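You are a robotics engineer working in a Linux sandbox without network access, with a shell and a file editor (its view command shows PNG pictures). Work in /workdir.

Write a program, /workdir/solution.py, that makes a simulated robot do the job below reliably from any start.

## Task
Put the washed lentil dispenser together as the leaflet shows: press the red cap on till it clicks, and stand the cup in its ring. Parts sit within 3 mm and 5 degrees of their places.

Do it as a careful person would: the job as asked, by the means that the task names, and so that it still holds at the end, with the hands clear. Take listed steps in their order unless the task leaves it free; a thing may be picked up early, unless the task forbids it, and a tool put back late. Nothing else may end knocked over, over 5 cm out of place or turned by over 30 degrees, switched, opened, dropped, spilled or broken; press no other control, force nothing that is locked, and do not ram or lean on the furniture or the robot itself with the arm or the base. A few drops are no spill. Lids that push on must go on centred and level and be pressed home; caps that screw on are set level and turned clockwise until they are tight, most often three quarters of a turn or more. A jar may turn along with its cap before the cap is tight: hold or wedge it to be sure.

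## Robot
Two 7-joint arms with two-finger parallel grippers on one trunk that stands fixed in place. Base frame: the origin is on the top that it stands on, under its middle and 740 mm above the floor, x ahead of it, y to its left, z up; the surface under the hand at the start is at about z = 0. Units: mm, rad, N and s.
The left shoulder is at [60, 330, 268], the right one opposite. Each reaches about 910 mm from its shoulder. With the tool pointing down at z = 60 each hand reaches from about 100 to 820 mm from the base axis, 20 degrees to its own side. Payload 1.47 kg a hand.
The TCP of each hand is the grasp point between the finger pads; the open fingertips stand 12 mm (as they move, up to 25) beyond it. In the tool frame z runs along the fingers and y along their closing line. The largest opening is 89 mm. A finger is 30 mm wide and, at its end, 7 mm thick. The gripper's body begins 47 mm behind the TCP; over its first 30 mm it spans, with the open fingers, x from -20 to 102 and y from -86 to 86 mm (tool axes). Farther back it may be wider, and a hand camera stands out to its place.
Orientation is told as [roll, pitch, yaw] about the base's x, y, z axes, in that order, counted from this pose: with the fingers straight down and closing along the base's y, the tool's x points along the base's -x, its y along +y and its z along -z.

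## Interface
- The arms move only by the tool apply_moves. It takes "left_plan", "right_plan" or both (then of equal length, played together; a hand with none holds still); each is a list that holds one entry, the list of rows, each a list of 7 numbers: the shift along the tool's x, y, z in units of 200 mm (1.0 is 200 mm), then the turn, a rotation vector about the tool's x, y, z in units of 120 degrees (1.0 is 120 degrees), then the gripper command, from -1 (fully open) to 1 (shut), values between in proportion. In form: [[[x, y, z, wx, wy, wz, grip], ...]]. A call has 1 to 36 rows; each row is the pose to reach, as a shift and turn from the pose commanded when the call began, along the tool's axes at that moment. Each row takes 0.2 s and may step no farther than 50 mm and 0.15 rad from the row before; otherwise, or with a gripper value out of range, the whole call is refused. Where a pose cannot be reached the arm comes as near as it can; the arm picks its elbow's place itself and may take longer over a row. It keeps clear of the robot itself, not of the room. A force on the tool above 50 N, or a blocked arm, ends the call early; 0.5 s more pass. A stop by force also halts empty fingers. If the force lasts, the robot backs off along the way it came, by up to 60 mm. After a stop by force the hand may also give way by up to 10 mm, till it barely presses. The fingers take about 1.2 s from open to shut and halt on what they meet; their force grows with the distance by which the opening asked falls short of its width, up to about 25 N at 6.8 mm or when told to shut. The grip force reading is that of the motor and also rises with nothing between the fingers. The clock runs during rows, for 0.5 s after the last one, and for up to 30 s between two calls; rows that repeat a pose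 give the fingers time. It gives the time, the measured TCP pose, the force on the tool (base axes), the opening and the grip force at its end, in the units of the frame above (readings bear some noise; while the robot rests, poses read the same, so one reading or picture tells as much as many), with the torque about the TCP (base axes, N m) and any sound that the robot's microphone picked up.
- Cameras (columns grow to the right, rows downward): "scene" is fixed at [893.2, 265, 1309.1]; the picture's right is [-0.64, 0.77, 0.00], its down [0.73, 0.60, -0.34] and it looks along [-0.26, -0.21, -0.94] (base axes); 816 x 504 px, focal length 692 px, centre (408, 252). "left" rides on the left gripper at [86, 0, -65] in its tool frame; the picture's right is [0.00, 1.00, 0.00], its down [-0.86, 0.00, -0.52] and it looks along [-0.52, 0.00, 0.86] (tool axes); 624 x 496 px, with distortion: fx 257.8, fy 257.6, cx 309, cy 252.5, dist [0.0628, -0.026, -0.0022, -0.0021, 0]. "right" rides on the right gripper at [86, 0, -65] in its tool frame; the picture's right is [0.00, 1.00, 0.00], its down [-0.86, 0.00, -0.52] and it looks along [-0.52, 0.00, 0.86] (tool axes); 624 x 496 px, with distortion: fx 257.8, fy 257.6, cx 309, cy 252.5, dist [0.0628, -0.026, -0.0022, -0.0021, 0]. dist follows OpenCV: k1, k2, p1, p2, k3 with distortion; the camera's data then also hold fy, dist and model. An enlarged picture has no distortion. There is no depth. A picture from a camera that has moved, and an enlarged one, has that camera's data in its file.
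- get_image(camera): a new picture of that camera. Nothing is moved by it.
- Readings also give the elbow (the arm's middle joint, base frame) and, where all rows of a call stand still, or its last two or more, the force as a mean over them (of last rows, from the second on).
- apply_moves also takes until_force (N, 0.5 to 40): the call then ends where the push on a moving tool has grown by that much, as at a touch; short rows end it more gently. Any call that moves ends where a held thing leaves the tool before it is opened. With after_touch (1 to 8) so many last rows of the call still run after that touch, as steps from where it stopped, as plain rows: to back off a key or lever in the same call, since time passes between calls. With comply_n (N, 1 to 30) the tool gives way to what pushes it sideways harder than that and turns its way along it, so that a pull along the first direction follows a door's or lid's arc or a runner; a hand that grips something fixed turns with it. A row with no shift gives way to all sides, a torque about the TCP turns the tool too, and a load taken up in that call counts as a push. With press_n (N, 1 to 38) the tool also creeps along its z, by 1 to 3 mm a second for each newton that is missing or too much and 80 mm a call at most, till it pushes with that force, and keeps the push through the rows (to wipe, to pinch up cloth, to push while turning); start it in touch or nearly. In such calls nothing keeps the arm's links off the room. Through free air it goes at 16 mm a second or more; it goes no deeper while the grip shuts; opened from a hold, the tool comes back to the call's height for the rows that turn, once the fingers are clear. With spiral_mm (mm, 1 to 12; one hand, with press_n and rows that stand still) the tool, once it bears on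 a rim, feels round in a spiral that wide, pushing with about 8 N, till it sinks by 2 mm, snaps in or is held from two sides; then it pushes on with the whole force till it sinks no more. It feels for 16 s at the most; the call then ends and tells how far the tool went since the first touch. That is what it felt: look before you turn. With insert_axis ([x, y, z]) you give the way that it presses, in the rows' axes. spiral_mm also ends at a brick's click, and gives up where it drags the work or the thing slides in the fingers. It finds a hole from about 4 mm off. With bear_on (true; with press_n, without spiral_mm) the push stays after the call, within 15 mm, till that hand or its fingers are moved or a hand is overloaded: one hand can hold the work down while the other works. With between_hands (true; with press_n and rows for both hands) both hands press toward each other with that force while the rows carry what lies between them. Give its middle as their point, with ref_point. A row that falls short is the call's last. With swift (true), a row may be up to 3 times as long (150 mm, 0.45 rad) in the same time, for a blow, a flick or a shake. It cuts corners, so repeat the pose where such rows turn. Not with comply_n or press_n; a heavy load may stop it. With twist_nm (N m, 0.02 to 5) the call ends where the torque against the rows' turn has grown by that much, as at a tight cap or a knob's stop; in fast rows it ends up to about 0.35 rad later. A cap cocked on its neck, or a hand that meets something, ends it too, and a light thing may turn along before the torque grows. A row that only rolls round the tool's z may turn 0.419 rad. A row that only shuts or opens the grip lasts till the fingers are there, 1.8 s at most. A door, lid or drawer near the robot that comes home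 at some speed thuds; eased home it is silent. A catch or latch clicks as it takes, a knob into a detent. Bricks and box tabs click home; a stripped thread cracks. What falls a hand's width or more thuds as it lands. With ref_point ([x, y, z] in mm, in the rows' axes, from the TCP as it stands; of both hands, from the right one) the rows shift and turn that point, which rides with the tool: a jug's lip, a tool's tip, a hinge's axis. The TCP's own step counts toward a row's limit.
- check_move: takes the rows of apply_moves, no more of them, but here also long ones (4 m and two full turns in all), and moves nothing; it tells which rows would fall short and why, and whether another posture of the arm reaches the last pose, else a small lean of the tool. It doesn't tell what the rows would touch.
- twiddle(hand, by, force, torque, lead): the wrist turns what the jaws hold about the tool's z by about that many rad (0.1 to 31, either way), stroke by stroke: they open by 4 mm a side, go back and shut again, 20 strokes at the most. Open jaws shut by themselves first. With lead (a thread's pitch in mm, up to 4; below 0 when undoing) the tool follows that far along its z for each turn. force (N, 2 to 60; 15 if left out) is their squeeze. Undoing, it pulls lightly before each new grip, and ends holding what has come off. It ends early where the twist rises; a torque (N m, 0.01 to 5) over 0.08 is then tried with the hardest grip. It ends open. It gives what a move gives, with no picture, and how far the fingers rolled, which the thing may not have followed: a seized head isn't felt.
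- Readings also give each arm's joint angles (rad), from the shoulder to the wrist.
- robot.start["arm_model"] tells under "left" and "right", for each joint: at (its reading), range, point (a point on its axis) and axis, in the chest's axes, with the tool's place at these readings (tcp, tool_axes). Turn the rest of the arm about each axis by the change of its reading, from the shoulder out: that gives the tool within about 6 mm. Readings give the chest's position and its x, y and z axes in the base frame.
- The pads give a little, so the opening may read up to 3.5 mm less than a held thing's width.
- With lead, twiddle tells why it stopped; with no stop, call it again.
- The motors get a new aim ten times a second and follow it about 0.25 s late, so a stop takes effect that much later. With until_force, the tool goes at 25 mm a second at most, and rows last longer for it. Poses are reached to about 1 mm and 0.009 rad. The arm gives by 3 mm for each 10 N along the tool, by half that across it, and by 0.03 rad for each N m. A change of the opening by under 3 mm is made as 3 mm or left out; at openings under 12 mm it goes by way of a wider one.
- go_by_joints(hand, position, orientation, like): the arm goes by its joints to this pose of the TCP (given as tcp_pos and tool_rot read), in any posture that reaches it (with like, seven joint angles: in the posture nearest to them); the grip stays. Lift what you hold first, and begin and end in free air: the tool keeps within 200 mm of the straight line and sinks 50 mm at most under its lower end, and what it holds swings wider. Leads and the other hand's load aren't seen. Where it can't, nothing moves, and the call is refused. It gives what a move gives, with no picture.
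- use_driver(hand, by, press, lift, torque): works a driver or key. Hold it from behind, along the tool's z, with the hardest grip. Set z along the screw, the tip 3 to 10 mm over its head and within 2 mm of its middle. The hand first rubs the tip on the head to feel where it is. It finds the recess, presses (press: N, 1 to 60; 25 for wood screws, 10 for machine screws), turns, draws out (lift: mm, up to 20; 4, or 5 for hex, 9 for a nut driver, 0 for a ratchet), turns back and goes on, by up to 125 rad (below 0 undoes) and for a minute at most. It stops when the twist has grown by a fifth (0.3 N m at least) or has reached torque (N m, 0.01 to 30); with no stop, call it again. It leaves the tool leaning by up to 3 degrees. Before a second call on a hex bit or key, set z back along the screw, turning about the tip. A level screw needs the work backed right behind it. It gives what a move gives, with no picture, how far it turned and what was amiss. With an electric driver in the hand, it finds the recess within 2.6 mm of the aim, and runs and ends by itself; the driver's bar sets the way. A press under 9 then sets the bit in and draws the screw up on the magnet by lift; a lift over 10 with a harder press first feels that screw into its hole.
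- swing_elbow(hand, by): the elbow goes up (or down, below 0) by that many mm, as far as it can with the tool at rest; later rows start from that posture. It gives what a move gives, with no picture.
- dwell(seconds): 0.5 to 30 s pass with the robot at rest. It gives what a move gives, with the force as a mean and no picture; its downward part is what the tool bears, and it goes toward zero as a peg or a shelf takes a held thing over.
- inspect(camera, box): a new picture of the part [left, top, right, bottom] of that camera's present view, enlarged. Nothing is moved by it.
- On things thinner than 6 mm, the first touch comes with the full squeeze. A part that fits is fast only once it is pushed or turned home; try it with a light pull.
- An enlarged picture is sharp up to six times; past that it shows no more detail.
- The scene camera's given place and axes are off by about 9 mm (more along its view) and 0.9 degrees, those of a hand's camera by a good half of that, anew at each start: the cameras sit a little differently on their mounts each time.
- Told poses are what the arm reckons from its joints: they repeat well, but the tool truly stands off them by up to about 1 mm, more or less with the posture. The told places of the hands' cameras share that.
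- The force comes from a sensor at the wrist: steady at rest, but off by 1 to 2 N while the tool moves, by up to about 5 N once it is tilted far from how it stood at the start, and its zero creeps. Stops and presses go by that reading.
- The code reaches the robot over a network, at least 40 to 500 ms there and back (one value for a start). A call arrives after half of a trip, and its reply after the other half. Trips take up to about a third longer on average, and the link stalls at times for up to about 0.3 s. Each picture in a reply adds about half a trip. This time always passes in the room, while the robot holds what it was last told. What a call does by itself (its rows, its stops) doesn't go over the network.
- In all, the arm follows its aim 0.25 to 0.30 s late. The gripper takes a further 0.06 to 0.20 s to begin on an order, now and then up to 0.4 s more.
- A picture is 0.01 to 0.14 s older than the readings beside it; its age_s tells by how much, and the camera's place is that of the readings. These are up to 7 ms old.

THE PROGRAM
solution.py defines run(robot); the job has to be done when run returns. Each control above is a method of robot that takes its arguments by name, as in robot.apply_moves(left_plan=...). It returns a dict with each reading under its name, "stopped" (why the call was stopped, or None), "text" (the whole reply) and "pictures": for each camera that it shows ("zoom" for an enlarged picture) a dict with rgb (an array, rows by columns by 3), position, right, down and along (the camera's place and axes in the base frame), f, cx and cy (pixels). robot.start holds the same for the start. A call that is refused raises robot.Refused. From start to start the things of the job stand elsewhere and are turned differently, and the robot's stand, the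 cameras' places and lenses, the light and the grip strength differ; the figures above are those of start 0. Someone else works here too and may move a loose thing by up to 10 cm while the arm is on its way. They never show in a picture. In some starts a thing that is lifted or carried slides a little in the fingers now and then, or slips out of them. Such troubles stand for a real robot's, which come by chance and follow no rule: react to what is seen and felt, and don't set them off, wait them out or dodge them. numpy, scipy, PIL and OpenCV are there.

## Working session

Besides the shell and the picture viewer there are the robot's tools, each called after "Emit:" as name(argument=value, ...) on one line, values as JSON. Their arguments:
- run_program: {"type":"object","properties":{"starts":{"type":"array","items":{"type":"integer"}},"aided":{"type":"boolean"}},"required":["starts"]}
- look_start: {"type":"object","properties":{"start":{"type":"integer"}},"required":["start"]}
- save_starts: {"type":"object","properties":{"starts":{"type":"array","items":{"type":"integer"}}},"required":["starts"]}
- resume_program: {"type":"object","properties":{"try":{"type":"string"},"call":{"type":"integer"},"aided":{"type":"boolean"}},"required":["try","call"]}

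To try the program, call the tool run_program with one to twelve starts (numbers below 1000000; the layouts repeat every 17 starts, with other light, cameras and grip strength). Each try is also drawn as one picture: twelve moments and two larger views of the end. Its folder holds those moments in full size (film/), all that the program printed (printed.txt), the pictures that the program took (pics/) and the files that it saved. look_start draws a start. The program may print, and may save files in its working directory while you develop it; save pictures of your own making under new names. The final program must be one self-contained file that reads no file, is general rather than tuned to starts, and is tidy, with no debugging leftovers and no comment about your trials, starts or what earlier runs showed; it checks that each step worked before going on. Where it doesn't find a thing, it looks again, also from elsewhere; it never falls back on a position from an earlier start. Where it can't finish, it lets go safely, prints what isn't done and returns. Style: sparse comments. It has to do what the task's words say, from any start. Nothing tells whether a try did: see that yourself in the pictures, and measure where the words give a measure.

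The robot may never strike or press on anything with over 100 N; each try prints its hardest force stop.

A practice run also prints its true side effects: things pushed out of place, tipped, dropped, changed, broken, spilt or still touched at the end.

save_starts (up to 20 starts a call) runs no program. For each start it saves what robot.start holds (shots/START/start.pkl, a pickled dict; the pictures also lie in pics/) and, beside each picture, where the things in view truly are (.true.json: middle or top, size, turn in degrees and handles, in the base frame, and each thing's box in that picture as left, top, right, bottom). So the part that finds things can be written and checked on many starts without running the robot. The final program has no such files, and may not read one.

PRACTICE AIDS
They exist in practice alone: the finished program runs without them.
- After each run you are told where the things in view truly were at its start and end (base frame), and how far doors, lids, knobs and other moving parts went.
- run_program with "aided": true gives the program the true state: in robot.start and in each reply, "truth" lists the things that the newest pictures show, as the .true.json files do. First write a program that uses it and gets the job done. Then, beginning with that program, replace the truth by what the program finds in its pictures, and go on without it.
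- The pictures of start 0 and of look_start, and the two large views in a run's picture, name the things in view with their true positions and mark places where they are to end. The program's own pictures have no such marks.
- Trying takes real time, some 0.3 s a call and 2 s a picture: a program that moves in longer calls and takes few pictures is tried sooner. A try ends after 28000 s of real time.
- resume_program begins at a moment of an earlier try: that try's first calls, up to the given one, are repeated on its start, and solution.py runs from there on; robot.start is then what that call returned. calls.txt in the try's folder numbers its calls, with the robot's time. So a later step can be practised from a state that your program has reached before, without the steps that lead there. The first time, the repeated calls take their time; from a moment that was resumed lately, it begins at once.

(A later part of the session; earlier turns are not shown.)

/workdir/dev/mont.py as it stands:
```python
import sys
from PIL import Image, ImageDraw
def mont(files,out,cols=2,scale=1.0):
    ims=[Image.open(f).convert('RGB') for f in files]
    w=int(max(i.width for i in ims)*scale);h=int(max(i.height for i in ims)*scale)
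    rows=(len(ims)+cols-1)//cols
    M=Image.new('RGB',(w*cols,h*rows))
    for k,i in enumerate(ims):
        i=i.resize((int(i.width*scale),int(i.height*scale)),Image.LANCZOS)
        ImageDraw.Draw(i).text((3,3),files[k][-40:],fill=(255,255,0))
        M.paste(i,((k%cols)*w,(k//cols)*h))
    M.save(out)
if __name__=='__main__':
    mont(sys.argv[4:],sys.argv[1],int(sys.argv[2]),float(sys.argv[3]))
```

Emit:
run_program(starts=[25,26,28,29,30,31,32,33,41], aided=true)

```text
start 25: the program ran to its end; ended at 1007 s after 789 calls; force stops 0; side effects: none; picture: runs/037_start25/film.png
truly, at the start (base frame, mm): dispenser stand middle [542.0, 36.0, 52.0], turned 42.0 degrees; drip tray middle [626.0, -438.0, 17.0], turned 48.0 degrees; wheel housing middle [466.0, 237.0, 49.0], turned 98.0 degrees; paddle wheel middle [452.0, 336.0, 39.0], turned 8.0 degrees; knob axle middle [538.0, 326.0, 28.0], turned 101.0 degrees; lentil hopper middle [369.0, -361.0, 52.0], turned 18.0 degrees; stone sieve middle [428.0, -210.0, 20.0], turned 50.0 degrees; hopper lid middle [648.0, -284.0, 24.0], turned 144.0 degrees; portion cup middle [698.0, 301.0, 25.0], turned -53.0 degrees; axle cap middle [595.0, 247.0, 20.0], turned -171.0 degrees; dispenser leaflet middle [185.0, -27.0, 133.0], turned 93.0 degrees; wheel board middle [523.0, 326.0, 20.0], turned 98.0 degrees; hopper board middle [525.0, -263.0, 5.0], turned 86.0 degrees
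truly, at the end (base frame, mm): dispenser stand middle [545.0, 39.0, 52.0], turned 44.0 degrees; drip tray middle [551.0, 33.0, 25.0], turned 44.0 degrees; wheel housing middle [543.0, 41.0, 129.0], turned 44.0 degrees; paddle wheel middle [543.0, 41.0, 137.0], turned -46.0 degrees; knob axle middle [547.0, 44.0, 136.0], turned -47.0 degrees; lentil hopper middle [543.0, 41.0, 205.0], turned -136.0 degrees; stone sieve middle [541.0, 41.0, 244.0], turned 44.0 degrees; hopper lid middle [541.0, 41.0, 263.0], turned -136.0 degrees; portion cup middle [561.0, 23.0, 43.0], turned 44.0 degrees; axle cap middle [517.0, 14.0, 136.0], turned -46.0 degrees; teal t-shirt middle [287.0, -554.0, 40.0], its own corners (two of the hem, then the upper outer ends) [[226.0, -580.0, 5.0], [277.0, -533.0, 5.0], [394.0, -566.0, 5.0], [311.0, -594.0, 5.0]], the middle of its top edge [303.0, -573.0, 83.0], 17% lying open; clothes basket middle [305.0, -542.0, 45.0], turned 90.0 degrees; wheel board middle [522.0, 326.0, 20.0], turned 98.0 degrees; hopper board middle [525.0, -263.0, 5.0], turned 86.0 degrees
124 0 Setback: the tray is not home.
634 8 Setback: the cup is not where it should be.
707 8 Setback: the right hand fell short: stopped in row 1 (right hand): the force on the tool c
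789 9 The dispenser is put together.
calls 789 clock 1007.1 cpu 138

start 26: the program ran to its end; ended at 1113 s after 656 calls; force stops 0; side effects: none; picture: runs/037_start26/film.png
truly, at the start (base frame, mm): dispenser stand middle [464.0, -79.0, 52.0], turned 97.0 degrees; drip tray middle [631.0, -357.0, 20.0], turned 19.0 degrees; wheel housing middle [464.0, 138.0, 49.0], turned 6.0 degrees; paddle wheel middle [448.0, 242.0, 39.0], turned 2.0 degrees; knob axle middle [533.0, 224.0, 28.0], turned 95.0 degrees; lentil hopper middle [596.0, -508.0, 51.0], turned 75.0 degrees; stone sieve middle [464.0, -356.0, 20.0], turned 119.0 degrees; hopper lid middle [652.0, -188.0, 23.0], turned 103.0 degrees; portion cup middle [658.0, 9.0, 25.0], turned -2.0 degrees; axle cap middle [581.0, 139.0, 20.0], turned -177.0 degrees; wheel board middle [518.0, 225.0, 20.0], turned 92.0 degrees; dispenser leaflet middle [193.0, -38.0, 133.0], turned 93.0 degrees; hopper board middle [539.0, -348.0, 5.0], turned 103.0 degrees
truly, at the end (base frame, mm): dispenser stand middle [464.0, -79.0, 52.0], turned 97.0 degrees; drip tray middle [473.0, -77.0, 25.0], turned 97.0 degrees; wheel housing middle [461.0, -80.0, 129.0], turned 97.0 degrees; paddle wheel middle [461.0, -81.0, 137.0], turned 7.0 degrees; knob axle middle [461.0, -75.0, 137.0], turned 7.0 degrees; lentil hopper middle [596.0, -508.0, 51.0], turned 75.0 degrees; stone sieve middle [464.0, -356.0, 20.0], turned 119.0 degrees; hopper lid middle [652.0, -188.0, 23.0], turned 103.0 degrees; portion cup middle [658.0, 9.0, 25.0], turned -2.0 degrees; axle cap middle [592.0, 200.0, 20.0], turned -153.0 degrees; hopper board middle [539.0, -348.0, 5.0], turned 103.0 degrees; wheel board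 middle [515.0, 225.0, 20.0], turned 93.0 degrees
202 0 Setback: the stand is not where it should be.
251 0 Setback: the right hand fell short: stopped in row 5 (right hand): the arm was blocked (up
510 4 Setback: no free way for the left arm.
521 4 Setback: no free way for the left arm.
533 4 Setback: no free way for the left arm.
544 4 Setback: no free way for the left arm.
555 4 Setback: no free way for the left arm.
567 4 Setback: no free way for the left arm.
579 4 Setback: no free way for the left arm.
591 4 Setback: no free way for the left arm.
603 4 Setback: no free way for the left arm.
615 4 Setback: no free way for the left arm.
627 4 Setback: no free way for the left arm.
639 4 Setback: no free way for the left arm.
656 4 Not fitted: cap, hopper, sieve, lid, cup.
calls 656 clock 1112.9 cpu 213

start 28: the program ran to its end; ended at 815 s after 646 calls; force stops 0; side effects: none; picture: runs/037_start28/film.png
truly, at the start (base frame, mm): dispenser stand middle [461.0, -77.0, 52.0], turned -144.0 degrees; drip tray middle [606.0, -497.0, 20.0], turned 46.0 degrees; wheel housing middle [449.0, 166.0, 49.0], turned -145.0 degrees; paddle wheel middle [459.0, 248.0, 39.0], turned -3.0 degrees; knob axle middle [542.0, 222.0, 28.0], turned 88.0 degrees; lentil hopper middle [367.0, -323.0, 53.0], turned 19.0 degrees; stone sieve middle [651.0, -326.0, 20.0], turned 57.0 degrees; hopper lid middle [661.0, -137.0, 15.0], turned -55.0 degrees; portion cup middle [667.0, 308.0, 36.0], turned -125.0 degrees; axle cap middle [582.0, 133.0, 20.0], turned 178.0 degrees; dispenser leaflet middle [182.0, -42.0, 133.0], turned 84.0 degrees; wheel board middle [527.0, 225.0, 20.0], turned 87.0 degrees; hopper board middle [525.0, -360.0, 5.0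], turned 90.0 degrees
truly, at the end (base frame, mm): dispenser stand middle [461.0, -77.0, 52.0], turned -144.0 degrees; drip tray middle [456.0, -69.0, 25.0], turned -144.0 degrees; wheel housing middle [462.0, -79.0, 129.0], turned -143.0 degrees; paddle wheel middle [462.0, -79.0, 137.0], turned 126.0 degrees; knob axle middle [457.0, -82.0, 136.0], turned 126.0 degrees; lentil hopper middle [462.0, -79.0, 205.0], turned 37.0 degrees; stone sieve middle [463.0, -79.0, 244.0], turned 37.0 degrees; hopper lid middle [464.0, -79.0, 263.0], turned -143.0 degrees; portion cup middle [450.0, -60.0, 43.0], turned -143.0 degrees; axle cap middle [491.0, -57.0, 136.0], turned 126.0 degrees; hopper board middle [525.0, -360.0, 5.0], turned 90.0 degrees; wheel board middle [525.0, 225.0, 20.0], turned 87.0 degrees
85 0 Setback: the tray is not where it should be.
205 1 Setback: the left hand fell short: stopped in row 5 (left hand): the held thing left the t
646 9 The dispenser is put together.
calls 646 clock 814.9 cpu 97

start 29: the program ran to its end; ended at 1051 s after 773 calls; force stops 0; side effects: none; picture: runs/037_start29/film.png
truly, at the start (base frame, mm): dispenser stand middle [529.0, -8.0, 52.0], turned 57.0 degrees; drip tray middle [636.0, -395.0, 20.0], turned -58.0 degrees; wheel housing middle [450.0, 189.0, 49.0], turned 90.0 degrees; paddle wheel middle [451.0, 289.0, 39.0], turned 0.0 degrees; knob axle middle [535.0, 266.0, 28.0], turned 93.0 degrees; lentil hopper middle [452.0, -410.0, 55.0], turned -19.0 degrees; stone sieve middle [395.0, -239.0, 20.0], turned -138.0 degrees; hopper lid middle [566.0, -204.0, 24.0], turned -50.0 degrees; portion cup middle [544.0, 463.0, 25.0], turned 83.0 degrees; axle cap middle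 [579.0, 179.0, 20.0], turned -180.0 degrees; dispenser leaflet middle [185.0, -50.0, 133.0], turned 95.0 degrees; wheel board middle [520.0, 268.0, 20.0], turned 90.0 degrees; hopper board middle [507.0, -308.0, 5.0], turned 86.0 degrees
truly, at the end (base frame, mm): dispenser stand middle [528.0, -8.0, 52.0], turned 57.0 degrees; drip tray middle [535.0, -13.0, 25.0], turned 57.0 degrees; wheel housing middle [526.0, -7.0, 129.0], turned 56.0 degrees; paddle wheel middle [525.0, -8.0, 137.0], turned -34.0 degrees; knob axle middle [529.0, -4.0, 137.0], turned -54.0 degrees; lentil hopper middle [526.0, -8.0, 205.0], turned 56.0 degrees; stone sieve middle [527.0, -7.0, 244.0], turned -124.0 degrees; hopper lid middle [527.0, -8.0, 263.0], turned -33.0 degrees; portion cup middle [546.0, -21.0, 43.0], turned 57.0 degrees; axle cap middle [505.0, -39.0, 136.0], turned -34.0 degrees; hopper board middle [507.0, -308.0, 5.0], turned 86.0 degrees; wheel board middle [520.0, 268.0, 20.0], turned 90.0 degrees; teal t-shirt middle [287.0, -604.0, 40.0], its own corners (two of the hem, then the upper outer ends) [[226.0, -630.0, 5.0], [277.0, -583.0, 5.0], [393.0, -616.0, 5.0], [311.0, -644.0, 5.0]], the middle of its top edge [302.0, -623.0, 83.0], 17% lying open; clothes basket middle [305.0, -592.0, 45.0], turned 90.0 degrees
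191 0 Setback: the tray does not go in.
773 9 The dispenser is put together.
calls 773 clock 1050.7 cpu 137

start 30: the program ran to its end; ended at 927 s after 645 calls; force stops 0; side effects: none; picture: runs/037_start30/film.png
truly, at the start (base frame, mm): dispenser stand middle [439.0, 47.0, 52.0], turned -160.0 degrees; drip tray middle [628.0, -20.0, 11.0], turned -118.0 degrees; wheel housing middle [462.0, 232.0, 49.0], turned 93.0 degrees; paddle wheel middle [458.0, 331.0, 39.0], turned 3.0 degrees; knob axle middle [543.0, 313.0, 28.0], turned 93.0 degrees; lentil hopper middle [468.0, -362.0, 55.0], turned 11.0 degrees; stone sieve middle [403.0, -214.0, 20.0], turned 91.0 degrees; hopper lid middle [602.0, -292.0, 24.0], turned -68.0 degrees; portion cup middle [650.0, 347.0, 34.0], turned -114.0 degrees; axle cap middle [592.0, 229.0, 20.0], turned -177.0 degrees; dispenser leaflet middle [205.0, -23.0, 133.0], turned 88.0 degrees; hopper board middle [525.0, -260.0, 5.0], turned 90.0 degrees; wheel board middle [528.0, 315.0, 20.0], turned 93.0 degrees
truly, at the end (base frame, mm): dispenser stand middle [439.0, 47.0, 52.0], turned -160.0 degrees; drip tray middle [436.0, 55.0, 25.0], turned -160.0 degrees; wheel housing middle [440.0, 44.0, 129.0], turned 20.0 degrees; paddle wheel middle [440.0, 45.0, 137.0], turned 109.0 degrees; knob axle middle [434.0, 43.0, 136.0], turned 109.0 degrees; lentil hopper middle [439.0, 44.0, 205.0], turned 20.0 degrees; stone sieve middle [439.0, 43.0, 244.0], turned 20.0 degrees; hopper lid middle [439.0, 43.0, 263.0], turned -71.0 degrees; portion cup middle [431.0, 67.0, 43.0], turned -161.0 degrees; axle cap middle [474.0, 57.0, 136.0], turned -21.0 degrees; teal t-shirt middle [287.0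, -554.0, 40.0], its own corners (two of the hem, then the upper outer ends) [[226.0, -580.0, 5.0], [277.0, -533.0, 5.0], [393.0, -566.0, 5.0], [311.0, -594.0, 5.0]], the middle of its top edge [302.0, -573.0, 83.0], 17% lying open; clothes basket middle [305.0, -542.0, 45.0], turned 90.0 degrees; wheel board middle [524.0, 315.0, 20.0], turned 93.0 degrees; hopper board middle [525.0, -260.0, 5.0], turned 90.0 degrees
123 0 Setback: the tray is not home.
173 0 Setback: the tray is not home.
645 9 The dispenser is put together.
calls 645 clock 926.5 cpu 86

start 31: the program ran to its end; ended at 1499 s after 986 calls; force stops 0; side effects: none; picture: runs/037_start31/film.png
truly, at the start (base frame, mm): dispenser stand middle [498.0, 34.0, 52.0], turned 60.0 degrees; drip tray middle [655.0, -331.0, 20.0], turned 4.0 degrees; wheel housing middle [446.0, 250.0, 49.0], turned 92.0 degrees; paddle wheel middle [444.0, 350.0, 39.0], turned 2.0 degrees; knob axle middle [529.0, 330.0, 28.0], turned 95.0 degrees; lentil hopper middle [521.0, -325.0, 55.0], turned 172.0 degrees; stone sieve middle [377.0, -177.0, 18.0], turned 62.0 degrees; hopper lid middle [619.0, -164.0, 24.0], turned -32.0 degrees; portion cup middle [689.0, 196.0, 25.0], turned -14.0 degrees; axle cap middle [576.0, 245.0, 20.0], turned -177.0 degrees; hopper board middle [525.0, -260.0, 5.0], turned 90.0 degrees; dispenser leaflet middle [195.0, 34.0, 133.0], turned 86.0 degrees; wheel board middle [514.0, 332.0, 20.0], turned 92.0 degrees
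truly, at the end (base frame, mm): dispenser stand middle [498.0, 34.0, 52.0], turned 60.0 degrees; drip tray middle [506.0, 29.0, 25.0], turned 59.0 degrees; wheel housing middle [495.0, 35.0, 129.0], turned 60.0 degrees; paddle wheel middle [495.0, 35.0, 137.0], turned -30.0 degrees; knob axle middle [497.0, 40.0, 137.0], turned -31.0 degrees; lentil hopper middle [495.0, 35.0, 205.0], turned 60.0 degrees; stone sieve middle [495.0, 36.0, 244.0], turned 60.0 degrees; hopper lid middle [494.0, 36.0, 263.0], turned -120.0 degrees; portion cup middle [517.0, 22.0, 43.0], turned 59.0 degrees; axle cap middle [476.0, 3.0, 136.0], turned -30.0 degrees; teal t-shirt middle [287.0, -554.0, 40.0], its own corners (two of the hem, then the upper outer ends) [[226.0, -580.0, 5.0], [277.0, -533.0, 5.0], [393.0, -566.0, 5.0], [311.0, -594.0, 5.0]], the middle of its top edge [302.0, -573.0, 83.0], 17% lying open; clothes basket middle [305.0, -542.0, 45.0], turned 90.0 degrees; wheel board middle [512.0, 332.0, 20.0], turned 92.0 degrees; hopper board middle [525.0, -260.0, 5.0], turned 90.0 degrees
391 3 Setback: the axle does not go in.
986 9 The dispenser is put together.
calls 986 clock 1498.9 cpu 176

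start 32: the program ran to its end; ended at 1040 s after 701 calls; force stops 0; side effects: none; picture: runs/037_start32/film.png
truly, at the start (base frame, mm): dispenser stand middle [449.0, 52.0, 52.0], turned -8.0 degrees; drip tray middle [639.0, -372.0, 20.0], turned -21.0 degrees; wheel housing middle [455.0, 240.0, 49.0], turned 90.0 degrees; paddle wheel middle [456.0, 340.0, 39.0], turned 0.0 degrees; knob axle middle [540.0, 318.0, 28.0], turned 93.0 degrees; lentil hopper middle [451.0, -327.0, 55.0], turned -23.0 degrees; stone sieve middle [398.0, -146.0, 17.0], turned -88.0 degrees; hopper lid middle [634.0, -146.0, 24.0], turned -140.0 degrees; portion cup middle [635.0, 77.0, 25.0], turned 107.0 degrees; axle cap middle [584.0, 231.0, 20.0], turned -179.0 degrees; wheel board middle [525.0, 320.0, 20.0], turned 90.0 degrees; hopper board middle [553.0, -269.0, 5.0], turned 91.0 degrees; clothes basket middle [305.0, -542.0, 45.0], turned 90.0 degrees; teal t-shirt middle [287.0, -554.0, 40.0], its own corners (two of the hem, then the upper outer ends) [[226.0, -580.0, 5.0], [277.0, -533.0, 5.0], [393.0, -566.0, 5.0], [311.0, -594.0, 5.0]], the middle of its top edge [302.0, -573.0, 83.0], 17% lying open; dispenser leaflet middle [199.0, 21.0, 133.0], turned 103.0 degrees
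truly, at the end (base frame, mm): dispenser stand middle [449.0, 52.0, 52.0], turned -8.0 degrees; drip tray middle [448.0, 43.0, 25.0], turned -8.0 degrees; wheel housing middle [449.0, 54.0, 129.0], turned 172.0 degrees; paddle wheel middle [449.0, 55.0, 137.0], turned -98.0 degrees; knob axle middle [454.0, 54.0, 136.0], turned -100.0 degrees; lentil hopper middle [449.0, 54.0, 205.0], turned 172.0 degrees; stone sieve middle [449.0, 54.0, 244.0], turned -8.0 degrees; hopper lid middle [448.0, 53.0, 263.0], turned -8.0 degrees; portion cup middle [447.0, 31.0, 43.0], turned -8.0 degrees; axle cap middle [412.0, 60.0, 136.0], turned -101.0 degrees; teal t-shirt middle [287.0, -554.0, 40.0], its own corners (two of the hem, then the upper outer ends) [[226.0, -580.0, 5.0], [277.0, -533.0, 5.0], [393.0, -566.0, 5.0], [311.0, -594.0, 5.0]], the middle of its top edge [302.0, -573.0, 83.0], 17% lying open; clothes basket middle [305.0, -542.0, 45.0], turned 90.0 degrees; wheel board middle [524.0, 320.0, 20.0], turned 90.0 degrees; hopper board middle [553.0, -269.0, 5.0], turned 91.0 degrees
195 0 Setback: the tray is not home.
701 9 The dispenser is put together.
calls 701 clock 1040.2 cpu 98

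start 33: the program ran to its end; ended at 879 s after 544 calls; force stops 0; side effects: none; picture: runs/037_start33/film.png
truly, at the start (base frame, mm): dispenser stand middle [464.0, 12.0, 52.0], turned -158.0 degrees; drip tray middle [555.0, -421.0, 19.0], turned -174.0 degrees; wheel housing middle [455.0, 240.0, 49.0], turned 90.0 degrees; paddle wheel middle [456.0, 340.0, 39.0], turned 0.0 degrees; knob axle middle [540.0, 318.0, 28.0], turned 94.0 degrees; lentil hopper middle [438.0, -316.0, 55.0], turned -16.0 degrees; stone sieve middle [446.0, -205.0, 20.0], turned 90.0 degrees; hopper lid middle [639.0, -160.0, 24.0], turned 76.0 degrees; portion cup middle [438.0, 444.0, 34.0], turned -113.0 degrees; axle cap middle [584.0, 231.0, 20.0], turned -179.0 degrees; wheel board middle [525.0, 320.0, 20.0], turned 90.0 degrees; dispenser leaflet middle [192.0, -26.0, 133.0], turned 87.0 degrees; hopper board middle [521.0, -274.0, 5.0], turned 90.0 degrees
truly, at the end (base frame, mm): dispenser stand middle [464.0, 12.0, 52.0], turned -158.0 degrees; drip tray middle [460.0, 21.0, 25.0], turned -158.0 degrees; wheel housing middle [464.0, 10.0, 129.0], turned 22.0 degrees; paddle wheel middle [465.0, 10.0, 137.0], turned -68.0 degrees; knob axle middle [459.0, 8.0, 136.0], turned -67.0 degrees; lentil hopper middle [464.0, 10.0, 205.0], turned 22.0 degrees; stone sieve middle [463.0, 10.0, 244.0], turned -158.0 degrees; hopper lid middle [464.0, 11.0, 263.0], turned 112.0 degrees; portion cup middle [457.0, 31.0, 43.0], turned -159.0 degrees; axle cap middle [499.0, 24.0, 136.0], turned 110.0 degrees; teal t-shirt middle [287.0, -554.0, 40.0], its own corners (two of the hem, then the upper outer ends) [[226.0, -580.0, 5.0], [277.0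, -533.0, 5.0], [394.0, -566.0, 5.0], [311.0, -594.0, 5.0]], the middle of its top edge [303.0, -573.0, 83.0], 17% lying open; clothes basket middle [305.0, -542.0, 45.0], turned 90.0 degrees; wheel board middle [525.0, 320.0, 20.0], turned 90.0 degrees; hopper board middle [521.0, -274.0, 5.0], turned 90.0 degrees
544 9 The dispenser is put together.
calls 544 clock 878.7 cpu 84

start 41: the program ran to its end; ended at 855 s after 632 calls; force stops 0; side effects: none; picture: runs/037_start41/film.png
truly, at the start (base frame, mm): dispenser stand middle [512.0, -74.0, 52.0], turned -143.0 degrees; drip tray middle [579.0, -462.0, 20.0], turned -94.0 degrees; wheel housing middle [445.0, 130.0, 49.0], turned 91.0 degrees; paddle wheel middle [445.0, 230.0, 39.0], turned 1.0 degrees; knob axle middle [529.0, 209.0, 28.0], turned 92.0 degrees; lentil hopper middle [445.0, -417.0, 55.0], turned 7.0 degrees; stone sieve middle [402.0, -270.0, 19.0], turned -46.0 degrees; hopper lid middle [619.0, -335.0, 24.0], turned 100.0 degrees; portion cup middle [669.0, 366.0, 22.0], turned 168.0 degrees; axle cap middle [574.0, 123.0, 20.0], turned -179.0 degrees; wheel board middle [514.0, 211.0, 20.0], turned 91.0 degrees; dispenser leaflet middle [203.0, -44.0, 133.0], turned 90.0 degrees
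truly, at the end (base frame, mm): dispenser stand middle [512.0, -74.0, 52.0], turned -143.0 degrees; drip tray middle [507.0, -67.0, 25.0], turned -143.0 degrees; wheel housing middle [513.0, -76.0, 129.0], turned 37.0 degrees; paddle wheel middle [513.0, -77.0, 137.0], turned -53.0 degrees; knob axle middle [509.0, -80.0, 136.0], turned -52.0 degrees; lentil hopper middle [514.0, -76.0, 205.0], turned 37.0 degrees; stone sieve middle [514.0, -76.0, 244.0], turned 37.0 degrees; hopper lid middle [514.0, -76.0, 263.0], turned -53.0 degrees; portion cup middle [502.0, -57.0, 43.0], turned -144.0 degrees; axle cap middle [543.0, -54.0, 136.0], turned 94.0 degrees; hopper board middle [543.0, -366.0, 5.0], turned 89.0 degrees; wheel board middle [515.0, 211.0, 20.0], turned 91.0 degrees
632 9 The dispenser is put together.
calls 632 clock 854.9 cpu 100
```

```bash
cd /workdir/dev; W=190 ./lg 037_start26 60 260 "PLAN|PRINT|STOP|blocked|entered|confirm|see stand|move" | cut -c1-190 | head -70
```

```text
71 PLAN tray 1.2 right cost 1.2 grip [  0.  -57.2  36.1] z [ 0.  0. -1.] lean 0 DOWN None
72   move right 1 {} -> 350.2,-339.9,398.1 F 0.3,-0.2,0.3 gap 50.0 
86   move right 12 {'until_force': 6} -> 650.8,-410.5,47 F 0,0,0.1 gap 50.0 
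89   move right 1 {} -> 650.6,-410.7,47.5 F 0.5,-0.3,0.3 gap 32.0 
97 see stand  q 0.40 seen 0.07 d -7.9,-1,-3.4|0,0,-0.2 err -7.6,0.3,-3.5 y 96.3/97 t 0.4/0
100 see stand  q 0.44 seen 0.08 d 0.2,-0.3,-0.2|0,0,0.1 err -7.5,0,-3.7 y 96.4/97 t 0.4/0
103 see stand  q 0.32 seen 0.12 d 0.2,-1,0.3|0,0,0.5 err -7.4,-0.7,-3.3 y 96.8/97 t 0.4/0
107   move right 4 {'until_force': 5} -> 618.2,-61.4,51.2 F 0.5,0.1,1.2 gap 32.0 
108   move right 22 {'until_force': 7, 'comply_n': 3} -> 532.5,-70.6,52.4 F 1.8,1,3.4 gap 32.0 
109   move right 7 {'until_force': 4} -> 523.3,-71.9,52.5 F 1.3,0.1,3.1 gap 32.0 stopped in row 7 (right hand): the force on the tool changed by as much as was asked; the commanded pose now 
110   move right 2 {'until_force': 4} -> 523.2,-71.8,52.5 F 0.3,0.9,3.1 gap 32.0 stopped in row 2 (right hand): the force on the tool changed by as much as was asked; the commanded pose now 
113   move right 2 {'until_force': 4} -> 523.9,-71.7,52.4 F 0,0,1.1 gap 32.0 stopped in row 2 (right hand): the force on the tool changed by as much as was asked; the commanded pose now lies
114   move right 2 {'until_force': 4} -> 524.1,-71.7,52.4 F 0,-0.2,0.8 gap 32.0 stopped in row 2 (right hand): the force on the tool changed by as much as was asked; the commanded pose now l
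114 blocked tray [ 1.3 -0.6  2.8]
118 see stand  q 0.29 seen 0.11 d -1.8,-1,0.7|0,0,0.4 err -9.4,-0.7,-2.9 y 96.7/97 t 0.4/0
119   move right 2 {'until_force': 7} -> 613,-62.2,62.9 F 0.1,0,-0.7 gap 32.0 
124 see stand  q 0.36 seen 0.11 d -1.1,-0.9,0.2|0,0,0.5 err -8.8,-0.6,-3.3 y 96.8/97 t 0.4/0
125   move right 2 {'until_force': 7} -> 616.8,-59.5,70.1 F 0.2,-0.4,-0.5 gap 32.0 
129 see stand  q 0.39 seen 0.03 d 0.1,-1.1,0|0,0,0.2 err -7.5,-0.8,-3.5 y 96.5/97 t 0.4/0
133   move right 3 {'until_force': 5} -> 618.8,-59.4,60.9 F 0.4,0.2,-0.3 gap 32.0 
134   move right 22 {'until_force': 7, 'comply_n': 3} -> 531,-69.2,61.5 F 0.6,0.6,-0.5 gap 32.0 
135   move right 6 {'until_force': 4} -> 530.5,-69.4,61.1 F 1.4,1,-0.7 gap 32.0 stopped in row 3 (right hand): the force on the tool changed by as much as was asked; the commanded pose now l
136   move right 6 {'until_force': 4} -> 530.5,-69.5,61.1 F 1,1.3,-0.2 gap 32.0 stopped in row 3 (right hand): the force on the tool changed by as much as was asked; the commanded pose now l
136 blocked tray [ 0.2 -6.8  3.5]
139 see stand  q 0.42 seen 0.03 d 0.1,-0.7,0|0,0,-0.1 err -7.6,-0.4,-3.5 y 96.2/97 t 0.4/0
144 see stand  q 0.36 seen 0.04 d 0.1,-0.5,0.1|0,0,-0.1 err -7.6,-0.2,-3.5 y 96.2/97 t 0.4/0
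149 see stand  q 0.49 seen 0.04 d 0.1,-0.7,-0.1|0,0,0.2 err -7.5,-0.4,-3.6 y 96.5/97 t 0.4/0
153   move right 4 {'until_force': 5} -> 618.2,-58.4,59.7 F 0.3,0,-0.5 gap 32.0 
154   move right 22 {'until_force': 7, 'comply_n': 3} -> 532.7,-68.6,59.3 F 2.3,-1.7,-0.5 gap 32.0 
155   move right 7 {'until_force': 4} -> 531.6,-68.9,59.5 F 0.9,-1.2,0.5 gap 32.0 stopped in row 2 (right hand): the force on the tool changed by as much as was asked; the commanded pose now
156   move right 6 {'until_force': 4} -> 531.2,-68.9,59.5 F -1.6,-1.5,1.8 gap 32.0 stopped in row 3 (right hand): the force on the tool changed by as much as was asked; the commanded pose no
157 blocked tray [ 0.6 -7.2  2.6]
160 see stand  q 0.34 seen 0.04 d 0.1,-0.7,0|0,0,0.5 err -7.6,-0.4,-3.5 y 96.8/97 t 0.4/0
161   move right 1 {'until_force': 7} -> 617.8,-60.4,69 F 0.3,0.3,-0.6 gap 32.0 
165 see stand  q 0.40 seen 0.03 d 0.1,-0.7,0|0,0,0 err -7.6,-0.4,-3.5 y 96.3/97 t 0.4/0
170 see stand  q 0.37 seen 0.04 d 0.1,-0.8,0.1|0,0,0.2 err -7.6,-0.5,-3.5 y 96.5/97 t 0.4/0
174   move right 4 {'until_force': 5} -> 618.5,-62.6,59.7 F 0.4,-0.1,1.1 gap 32.0 
175   move right 22 {'until_force': 7, 'comply_n': 3} -> 532.2,-71.9,59.8 F 1.4,0.6,2.7 gap 32.0 
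176   move right 7 {'until_force': 4} -> 530,-72.6,59.9 F 1.1,0.2,1.2 gap 32.0 stopped in row 4 (right hand): the force on the tool changed by as much as was asked; the commanded pose now li
177   move right 5 {'until_force': 4} -> 530.1,-72.6,59.9 F 1.5,0.6,0.2 gap 32.0 stopped in row 3 (right hand): the force on the tool changed by as much as was asked; the commanded pose now 
178   move right 2 {'until_force': 4} -> 530.2,-72.5,59.8 F 1.1,0.6,0.2 gap 32.0 stopped in row 2 (right hand): the force on the tool changed by as much as was asked; the commanded pose now 
179   move right 2 {'until_force': 4} -> 530.2,-72.4,59.9 F 0.4,0.1,0.7 gap 32.0 stopped in row 2 (right hand): the force on the tool changed by as much as was asked; the commanded pose now 
179 blocked tray [-1.5 -6.1  2.5]
182 see stand  q 0.41 seen 0.03 d 0.1,-0.7,0.1|0,0,0.2 err -7.6,-0.4,-3.5 y 96.5/97 t 0.4/0
183   move right 1 {'until_force': 7} -> 616.5,-59.6,70.5 F 0.2,0.1,-0.6 gap 32.0 
187 see stand  q 0.39 seen 0.03 d 0,-0.5,0|0,0,-0.4 err -7.6,-0.2,-3.5 y 96.0/97 t 0.4/0
190   move right 4 {'until_force': 5} -> 616.4,-61.2,61.1 F 0.7,0.2,0.9 gap 32.0 
191   move right 22 {'until_force': 7, 'comply_n': 3} -> 533.4,-70.9,60.6 F -3.5,-1.8,6.5 gap 32.0 stopped in row 22 (right hand): the force on the tool changed by as much as was asked; the 
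192   move right 8 {'until_force': 4} -> 531.4,-70.8,60.8 F 1.1,0.3,-0.1 gap 32.0 stopped in row 4 (right hand): the force on the tool changed by as much as was asked; the commanded pose now
193   move right 7 {'until_force': 4} -> 531.3,-70.8,60.8 F 1.3,0.5,0 gap 32.0 stopped in row 3 (right hand): the force on the tool changed by as much as was asked; the commanded pose now li
193 blocked tray [ 0.2 -8.3  2.7]
197 see stand  q 0.29 seen 0.04 d 0.2,-0.3,0|0,0,0.1 err -7.4,0,-3.5 y 96.4/97 t 0.4/0
198   move right 6 {'until_force': 7} -> 631.7,-59.5,67.3 F 0.4,-0.1,-0.4 gap 32.0 
202 see stand  q 0.08 seen 0.26 d -0.4,1.1,0|0,0,1.4 err -8.1,1.4,-3.5 y 97.7/97 t 0.4/0
202 PRINT Setback: the stand is not where it should be.
204   move right 20 {'until_force': 12} -> 617,-63.3,177.9 F 0.2,-0.1,-0.5 gap 32.0 
205   move right 2 {'until_force': 12} -> 623.8,-61.2,182.3 F 0.4,0.1,-0.2 gap 32.0 
242 see stand  q 0.56 seen 0.45 d -1.8,2.9,-0.8|0.1,0,-0.6 err -1,2,-1.1 y 96.9/97 t 0.2/0
246 see stand  q 0.39 seen 0.17 d -2.5,0.5,0.2|0,-0.1,-0.1 err -3.6,2.4,-0.8 y 96.8/97 t 0.1/0
250 see stand  q 0.32 seen 0.27 d -2.3,-0.8,0.7|0,-0.1,-0.2 err -3.4,1.2,-0.3 y 96.7/97 t 0.1/0
251   move right 6 {'until_force': 7} -> 564.3,-63.6,80.2 F 0.7,-0.6,-1.5 gap 32.0 stopped in row 5 (right hand): the arm was blocked (upper arm on something outside); the commanded pose is 
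251   STOP apply_moves stopped in row 5 (right hand): the arm was blocked (upper arm on something outside); the commanded pose is now the measured one
251 PRINT Setback: the right hand fell short: stopped in row 5 (right hand): the arm was blocked (upper arm on something outside); the commanded pose is now the measured one.
253   move right 16 {'until_force': 12} -> 577,-154.1,71.7 F 0.2,-0.3,-0.5 gap 32.0 
254   move right 19 {'until_force': 12} -> 578,-152.6,184.2 F 0.3,-0.4,-0.7 gap 32.0 
255   move right 1 {'until_force': 12} -> 582.7,-155.7,186.7 F 0.2,-0.4,-0.1 gap 32.0 
```

View /workdir/runs/037_start26/film.png

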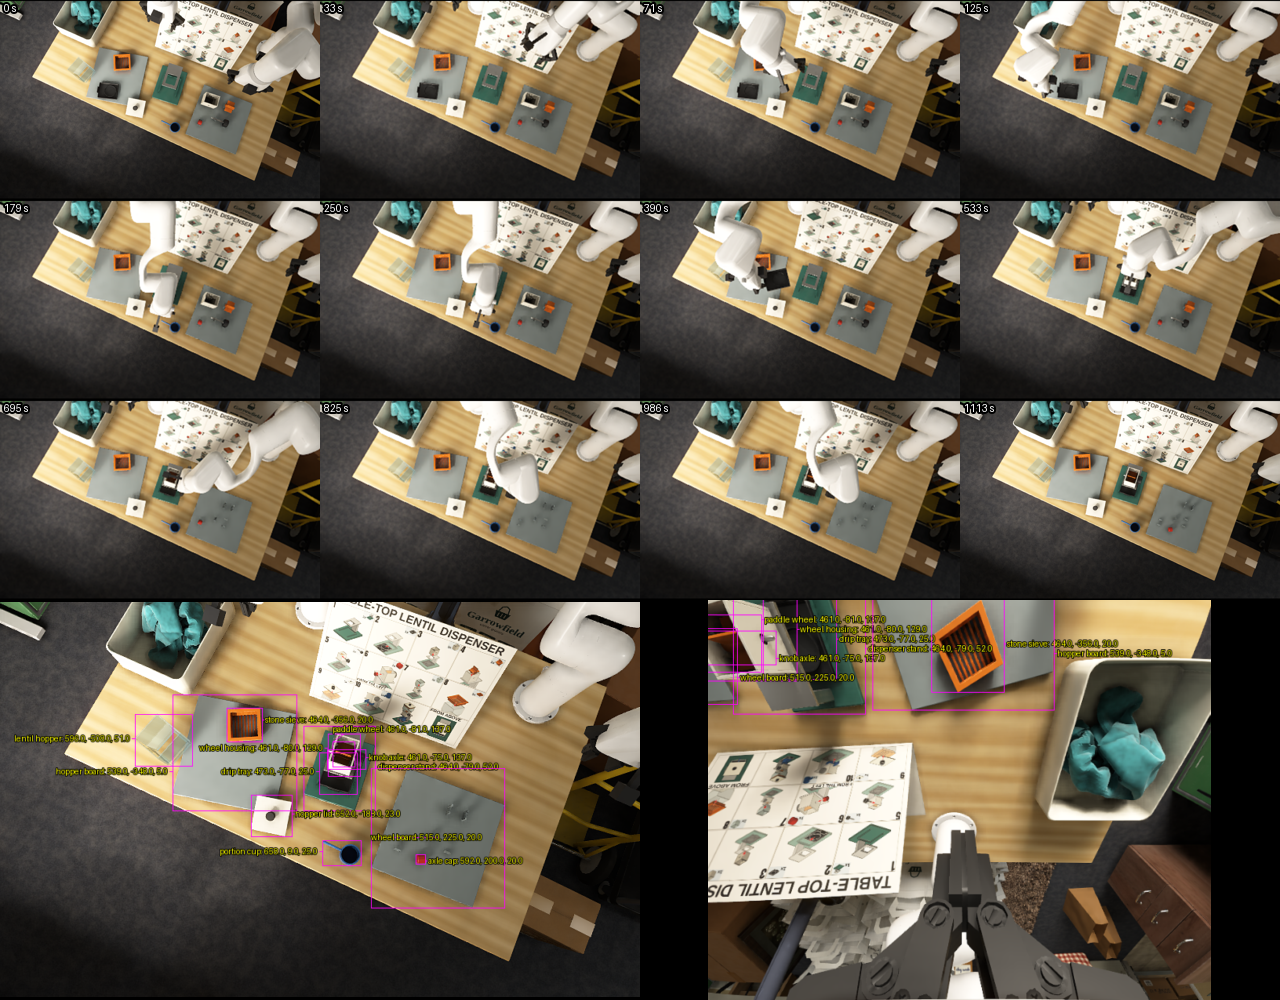

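```bash
cd /workdir/dev; for s in 25 30 32; do echo == $s; n=$(grep -m1 "PRINT Setback: the tray is not home" /workdir/runs/037_start$s/log.txt | cut -d' ' -f1); W=125 ./lg 037_start$s $((n-34)) $n "PLAN|STOP|blocked|entered|confirm |see |move" | tail -17; done
```

```text
== 25
98 see stand  q 0.46 seen 0.11 d -1.1,1.3,0.3|0,0,-0.2 err -1.2,0.9,-1.3 y 42.1/42 t 0.1/0
99   move right 1 {'until_force': 7} -> 647.4,-83.2,61.4 F 0,0,-0.5 gap 32.1 
103 see tray held q 0.40 seen 0.24 d 0.3,-0.6,-2.4|-2.3,-1.9,-0.1 err -0.5,-0.8,-0.3 y 41.8/40 t 0.0/1
103 see stand  q 0.46 seen 0.10 d -1.2,0.9,0.4|0,0,0.2 err -1.3,0.5,-1.2 y 42.5/42 t 0.1/0
108 see tray held q 0.39 seen 0.24 d 0.6,-0.8,-2.6|-2.3,-2,0.1 err 0.2,-1.8,-0.4 y 42.6/41 t 0.3/1
108 see stand  q 0.45 seen 0.10 d -1.1,0.8,0.3|0,0,0.1 err -1.1,0.5,-1.3 y 42.5/42 t 0.1/0
112   move right 4 {'until_force': 5} -> 649.9,-82.6,52.3 F 0.4,-0.5,0.7 gap 32.1 
113   move right 22 {'until_force': 7, 'comply_n': 3} -> 592.5,-19.3,54.6 F -0.2,-1.9,5.2 gap 32.1 
114   move right 7 {'until_force': 4} -> 584.3,-10,55 F 1.5,-2,5.7 gap 32.1 
117   move right 3 {'until_force': 4} -> 581.9,-10.7,49.8 F -1.2,-1,0.8 gap 32.1 stopped in row 3 (right hand): the force on 
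117 entered tray [-0.7  4.1  0.8]
118   move right 1 {} -> 582.2,-9.6,49.7 F -0.1,-0.5,0.2 gap 50.1 
123 see stand  q 0.51 seen 0.36 d -0.3,0.5,-0.1|0,0,-0.1 err -0.4,0,-1.7 y 42.2/42 t 0.1/0
124 see stand  q 0.51 seen 0.36 d 0,0.1,0|0,0,0 err -0.3,0.1,-1.7 y 42.2/42 t 0.1/0
124 see tray  q 0.48 seen 0.42 d -0.9,3.2,2.4|3.2,2.4,-0.7 err 0,1.2,-1.8 y 41.6/41 t 4.2/4
124 confirm tray 0.4,7.8,3.6|4.1,-0.2,-0.6
124 confirm SETBACK the tray is not home
== 30
104 see tray held q 0.50 seen 0.58 d 0,0.2,-0.4|0.1,-0.2,0.2 err 0,0.1,-0.3 y -160.0/-160 t 0.2/1
104 see stand  q 0.63 seen 0.14 d -0.2,0.2,0.4|0,0,0 err -0.6,0.5,-0.7 y -160.4/-160 t 0.2/0
107 see tray held q 0.47 seen 0.41 d -0.1,0.3,-0.4|0,0.1,-0.1 err -0.3,-0.1,0.4 y -160.3/-160 t 0.1/1
107 see stand  q 0.67 seen 0.15 d 0.3,0,0.4|0,0,-0.2 err -0.2,0.3,-0.7 y -160.5/-160 t 0.1/0
111   move left 6 {'until_force': 5} -> 408.6,132,51.7 F 0.4,-0.2,0 gap 31.9 
112   move left 5 {'until_force': 7, 'comply_n': 3} -> 413.9,116.5,51.6 F 0.3,-0.3,-0.2 gap 31.9 
113   move left 7 {'until_force': 4} -> 417.2,108.5,51.5 F -0.2,0.6,0.2 gap 31.9 stopped in row 7 (left hand): the force on t
114   move left 2 {'until_force': 4} -> 417.4,108.5,51.5 F 0,0.6,-0.3 gap 31.9 stopped in row 2 (left hand): the force on the
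115   move left 2 {'until_force': 4} -> 417.5,108.5,51.3 F -0.2,0,0.9 gap 31.9 stopped in row 2 (left hand): the force on the
116   move left 2 {'until_force': 4} -> 417.5,108.6,51.3 F 0.1,-0.2,1.3 gap 31.9 stopped in row 2 (left hand): the force on t
116 entered tray [-0.8  0.2  1.5]
117   move left 1 {} -> 417.5,108.6,51.2 F 0.2,-0.1,0.5 gap 50.0 
122 see stand  q 0.65 seen 0.28 d 0.5,-0.2,1|-0.1,-0.1,-0.1 err 0.1,0.1,-0.2 y -160.5/-160 t 0.1/0
123 see stand  q 0.66 seen 0.28 d 0,0,0|0,0,0 err 0,0.2,-0.2 y -160.5/-160 t 0.1/0
123 see tray  q 0.44 seen 0.43 d -0.4,0.2,0.2|4.5,0.3,0.7 err 0.4,-0.2,1.3 y -159.6/-160 t 4.6/0
123 confirm tray -0.3,-0.4,1.2|-4.5,1.2,0.9
123 confirm SETBACK the tray is not home
== 32
175 see stand  q 0.36 seen 0.13 d 1.2,2.3,0.3|0,0,0.2 err 0.7,1.8,-0.7 y -7.7/-8 t 0.1/0
176   move right 1 {'until_force': 7} -> 437.7,-33,66.8 F -0.1,-0.1,-0.4 gap 31.8 
180 see tray held q 0.30 seen 0.22 d 0,0,0.1|0.8,0.2,0.1 err -0.8,-0.1,-6 y -7.5/-8 t 0.4/7
180 see stand  q 0.31 seen 0.13 d 0.9,-1,-0.1|0,0,0.3 err 0.4,-1.6,-1.1 y -7.7/-8 t 0.1/0
181   move right 1 {'until_force': 7} -> 436.6,-35.3,66 F -0.6,0.3,-0.1 gap 31.8 
184   move right 6 {'until_force': 5} -> 437,-35.8,50.8 F -0.5,0.5,-0.2 gap 31.8 
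185   move right 5 {'until_force': 7, 'comply_n': 3} -> 439.7,-18.5,50.5 F -1.5,0.4,0.1 gap 31.8 
186   move right 6 {'until_force': 4} -> 441.1,-7.6,50.6 F -1.1,0,0.3 gap 31.8 
187   move right 2 {'until_force': 4} -> 441.3,-7.4,50.1 F -0.7,-0.3,0.9 gap 31.8 stopped in row 2 (right hand): the force on
188   move right 2 {'until_force': 4} -> 441.3,-7.4,50.1 F -0.2,0,0.8 gap 31.8 stopped in row 2 (right hand): the force on th
188 entered tray [-0.9  3.9  1.6]
189   move right 1 {} -> 441.2,-7.4,50 F -0.3,0,0.5 gap 50.0 
194 see stand  q 0.53 seen 0.36 d 0.5,0.3,0.3|0,-0.1,0 err -0.1,-0.2,-0.7 y -7.9/-8 t 0.1/0
195 see stand  q 0.52 seen 0.36 d 0,0,0|0,0,0 err -0.1,-0.3,-0.7 y -7.9/-8 t 0.0/0
195 see tray  q 0.47 seen 0.51 d 1.2,1,2.4|4.6,-0.9,-0.5 err -0.1,0,-0.8 y -7.9/-8 t 4.8/4
195 confirm tray 0.8,3.8,3.6|4.8,0.2,0
195 confirm SETBACK the tray is not home
```

```bash
cd /workdir/dev; W=125 ./lg 037_start29 60 135 "PLAN|STOP|blocked|entered|confirm |see |move|slides" | head -34; W=125 ./lg 037_start29 135 260 "PLAN|STOP|blocked|entered|confirm "
```

```text
64 PLAN tray 1.1 right cost 1.1 grip [  0.  -57.2  36.1] z [ 0.  0. -1.] lean 0 DOWN None
65   move right 1 {} -> 317.2,-590.2,494.1 F 0.3,0,-0.6 gap 50.1 
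69 see tray  q 0.62 seen 0.57 d -1.2,-0.5,0.5|0.1,0,0.3 err 1.4,0.7,0.2 y -57.7/-58 t 0.0/0
72 see tray  q 0.55 seen 0.58 d -0.6,-0.3,0.4|0,0.2,0 err 0.9,0.4,0.6 y -57.7/-58 t 0.2/0
75 see tray  q 0.50 seen 0.46 d -0.3,-0.2,0.6|-0.2,-0.2,0.2 err 0.5,0.2,1.2 y -57.5/-58 t 0.2/0
79   move right 12 {'until_force': 6} -> 588.5,-425.5,46.1 F 0.4,0.2,-0.4 gap 50.1 
81 see tray  q 0.50 seen 0.42 d -0.1,-0.2,-0.1|0.1,-0.1,0 err 0.4,0,1 y -57.5/-58 t 0.2/0
82   move right 1 {} -> 588.5,-425.5,46.2 F 0.4,0.1,-0.2 gap 31.9 
86 see tray held q 0.48 seen 0.24 d 0.4,-0.3,0.2|0.2,0.1,0.2 err -0.3,0,0.9 y -57.3/-58 t 0.1/0
86 slides 0.39 0.24 0.28 0.32 0.30 0.21 0.35 0.18 0.21 0.32 0.30 0.17 -> err -0.3,0,0.9 y -57.3/-58 t 0.1/0
89 see tray held q 0.38 seen 0.25 d 0,1.2,-1.6|0.2,-0.2,-0.6 err 1,1.4,0 y 56.6/57 t 0.4/0
89 slides 0.31 0.20 0.24 0.38 0.29 0.17 0.37 0.25 0.21 0.35 0.26 0.16 -> err 1,1.4,0 y 56.6/57 t 0.4/0
90 see stand  q 0.56 seen 0.07 d -6.7,4.1,-3.5|0,0,0 err -6.2,4.7,-4 y 57.5/57 t 0.1/0
93 see tray held q 0.40 seen 0.25 d 0,0.3,-0.1|0.1,0,-0.3 err 0.4,1.7,-0.4 y 57.5/58 t 0.2/1
93 see stand  q 0.66 seen 0.07 d 0.1,0.2,-0.1|0,0,-0.1 err -6.2,5,-4.1 y 57.4/57 t 0.1/0
96 see tray held q 0.39 seen 0.25 d -0.2,0.1,-0.1|0.1,-0.1,-0.1 err 1,1.8,-0.5 y 57.7/58 t 0.3/1
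96 see stand  q 0.39 seen 0.13 d -1.7,-1.2,0.4|0,0.1,0.1 err -7.9,3.5,-3.5 y 57.6/57 t 0.1/0
101 see tray held q 0.38 seen 0.25 d -0.4,0.3,0|0,-0.2,-0.1 err 0.7,1.7,0.2 y 57.8/58 t 0.2/0
101 see stand  q 0.38 seen 0.13 d -1.9,-1,0.5|0,0.1,0.3 err -8.1,3.7,-3.5 y 57.8/57 t 0.0/0
105   move right 4 {'until_force': 5} -> 656.2,-91.1,50.7 F 0.4,0.3,0.6 gap 31.9 
106   move right 22 {'until_force': 7, 'comply_n': 3} -> 592.3,-47.9,51.1 F -0.5,1.1,1.6 gap 31.9 stopped in row 21 (right ha
107   move right 3 {'until_force': 7, 'comply_n': 3} -> 585.8,-43.9,51.1 F 1.6,0.6,-0.6 gap 31.9 
108   move right 7 {'until_force': 4} -> 577.7,-39.2,51 F 0.9,0.4,0.4 gap 31.9 stopped in row 7 (right hand): the force on th
109   move right 3 {'until_force': 4} -> 577.9,-39,51.1 F 0.8,0.4,0.2 gap 31.9 stopped in row 3 (right hand): the force on th
110   move right 2 {'until_force': 4} -> 578.1,-38.8,51 F 0.3,-0.1,0.5 gap 31.9 stopped in row 2 (right hand): the force on t
111   move right 2 {'until_force': 4} -> 578.2,-38.8,51 F 0.2,0.3,0.8 gap 31.9 stopped in row 2 (right hand): the force on th
111 blocked tray [ 2.2 -0.7  3.1]
114 see tray held q 0.17 seen 0.25 d 0.5,-0.3,0.2|1.4,2.2,-0.1 err 1.4,1,-7.9 y 57.8/58 t 2.6/9
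115 slides 0.33 0.30 0.58 0.29 0.31 0.20 0.33 0.26 0.60 0.42 0.35 0.19 -> err 5.1,-1.6,4.8 y 58.7/58 t 20.2/9
115 see stand  q 0.14 seen 0.01 d 0.5,-0.3,0|0,0,-0.6 err -5.8,4.4,-4 y 56.9/57 t 0.1/0
116   move right 4 {'until_force': 7} -> 646.3,-83.5,65.1 F 0.4,0.1,0.3 gap 31.9 
120 see tray held q 0.43 seen 0.27 d -1.5,0.5,0.7|-1.1,-2.3,0.1 err 2.8,0,2.6 y 57.6/57 t 2.6/7
120 see stand  q 0.08 seen 0.02 d 0.3,0.5,0|0,0,0.5 err -5.9,5.3,-4 y 58.0/57 t 0.1/0
121   move right 1 {'until_force': 7} -> 649.3,-85,61.2 F 0.3,0.3,-0.7 gap 31.9 
143 blocked tray [  2.1 -27.4   7.6]
162 blocked tray [ -0.8 -28.8   4.3]
176 blocked tray [ -0.8 -28.5   4. ]
190 blocked tray [ -0.9 -28.5   4.7]
209 PLAN tray 2.9 right cost 2.9 grip [  0.  -57.1  34.9] z [ 0.   0.3 -0.9] lean 20 DOWN None
249 entered tray [0.5 0.4 0.7]
256 confirm tray 0.2,0.1,0.4|0.9,0.5,0.5
256 PLAN housing 0.7 left cost 0.7 grip [ 0.   0.  77.9] z [ 0.  0. -1.] lean 2 DOWN None
```

```bash
cd /workdir/runs; python ../dev/mont.py /tmp/m.png 3 0.8 037_start30/o0123.jpg 037_start30/o0173.jpg 037_start25/o0124.jpg 037_start26/o0097.jpg 037_start29/o0090.jpg 037_start32/o0180.jpg
```

```text
(no output)
```

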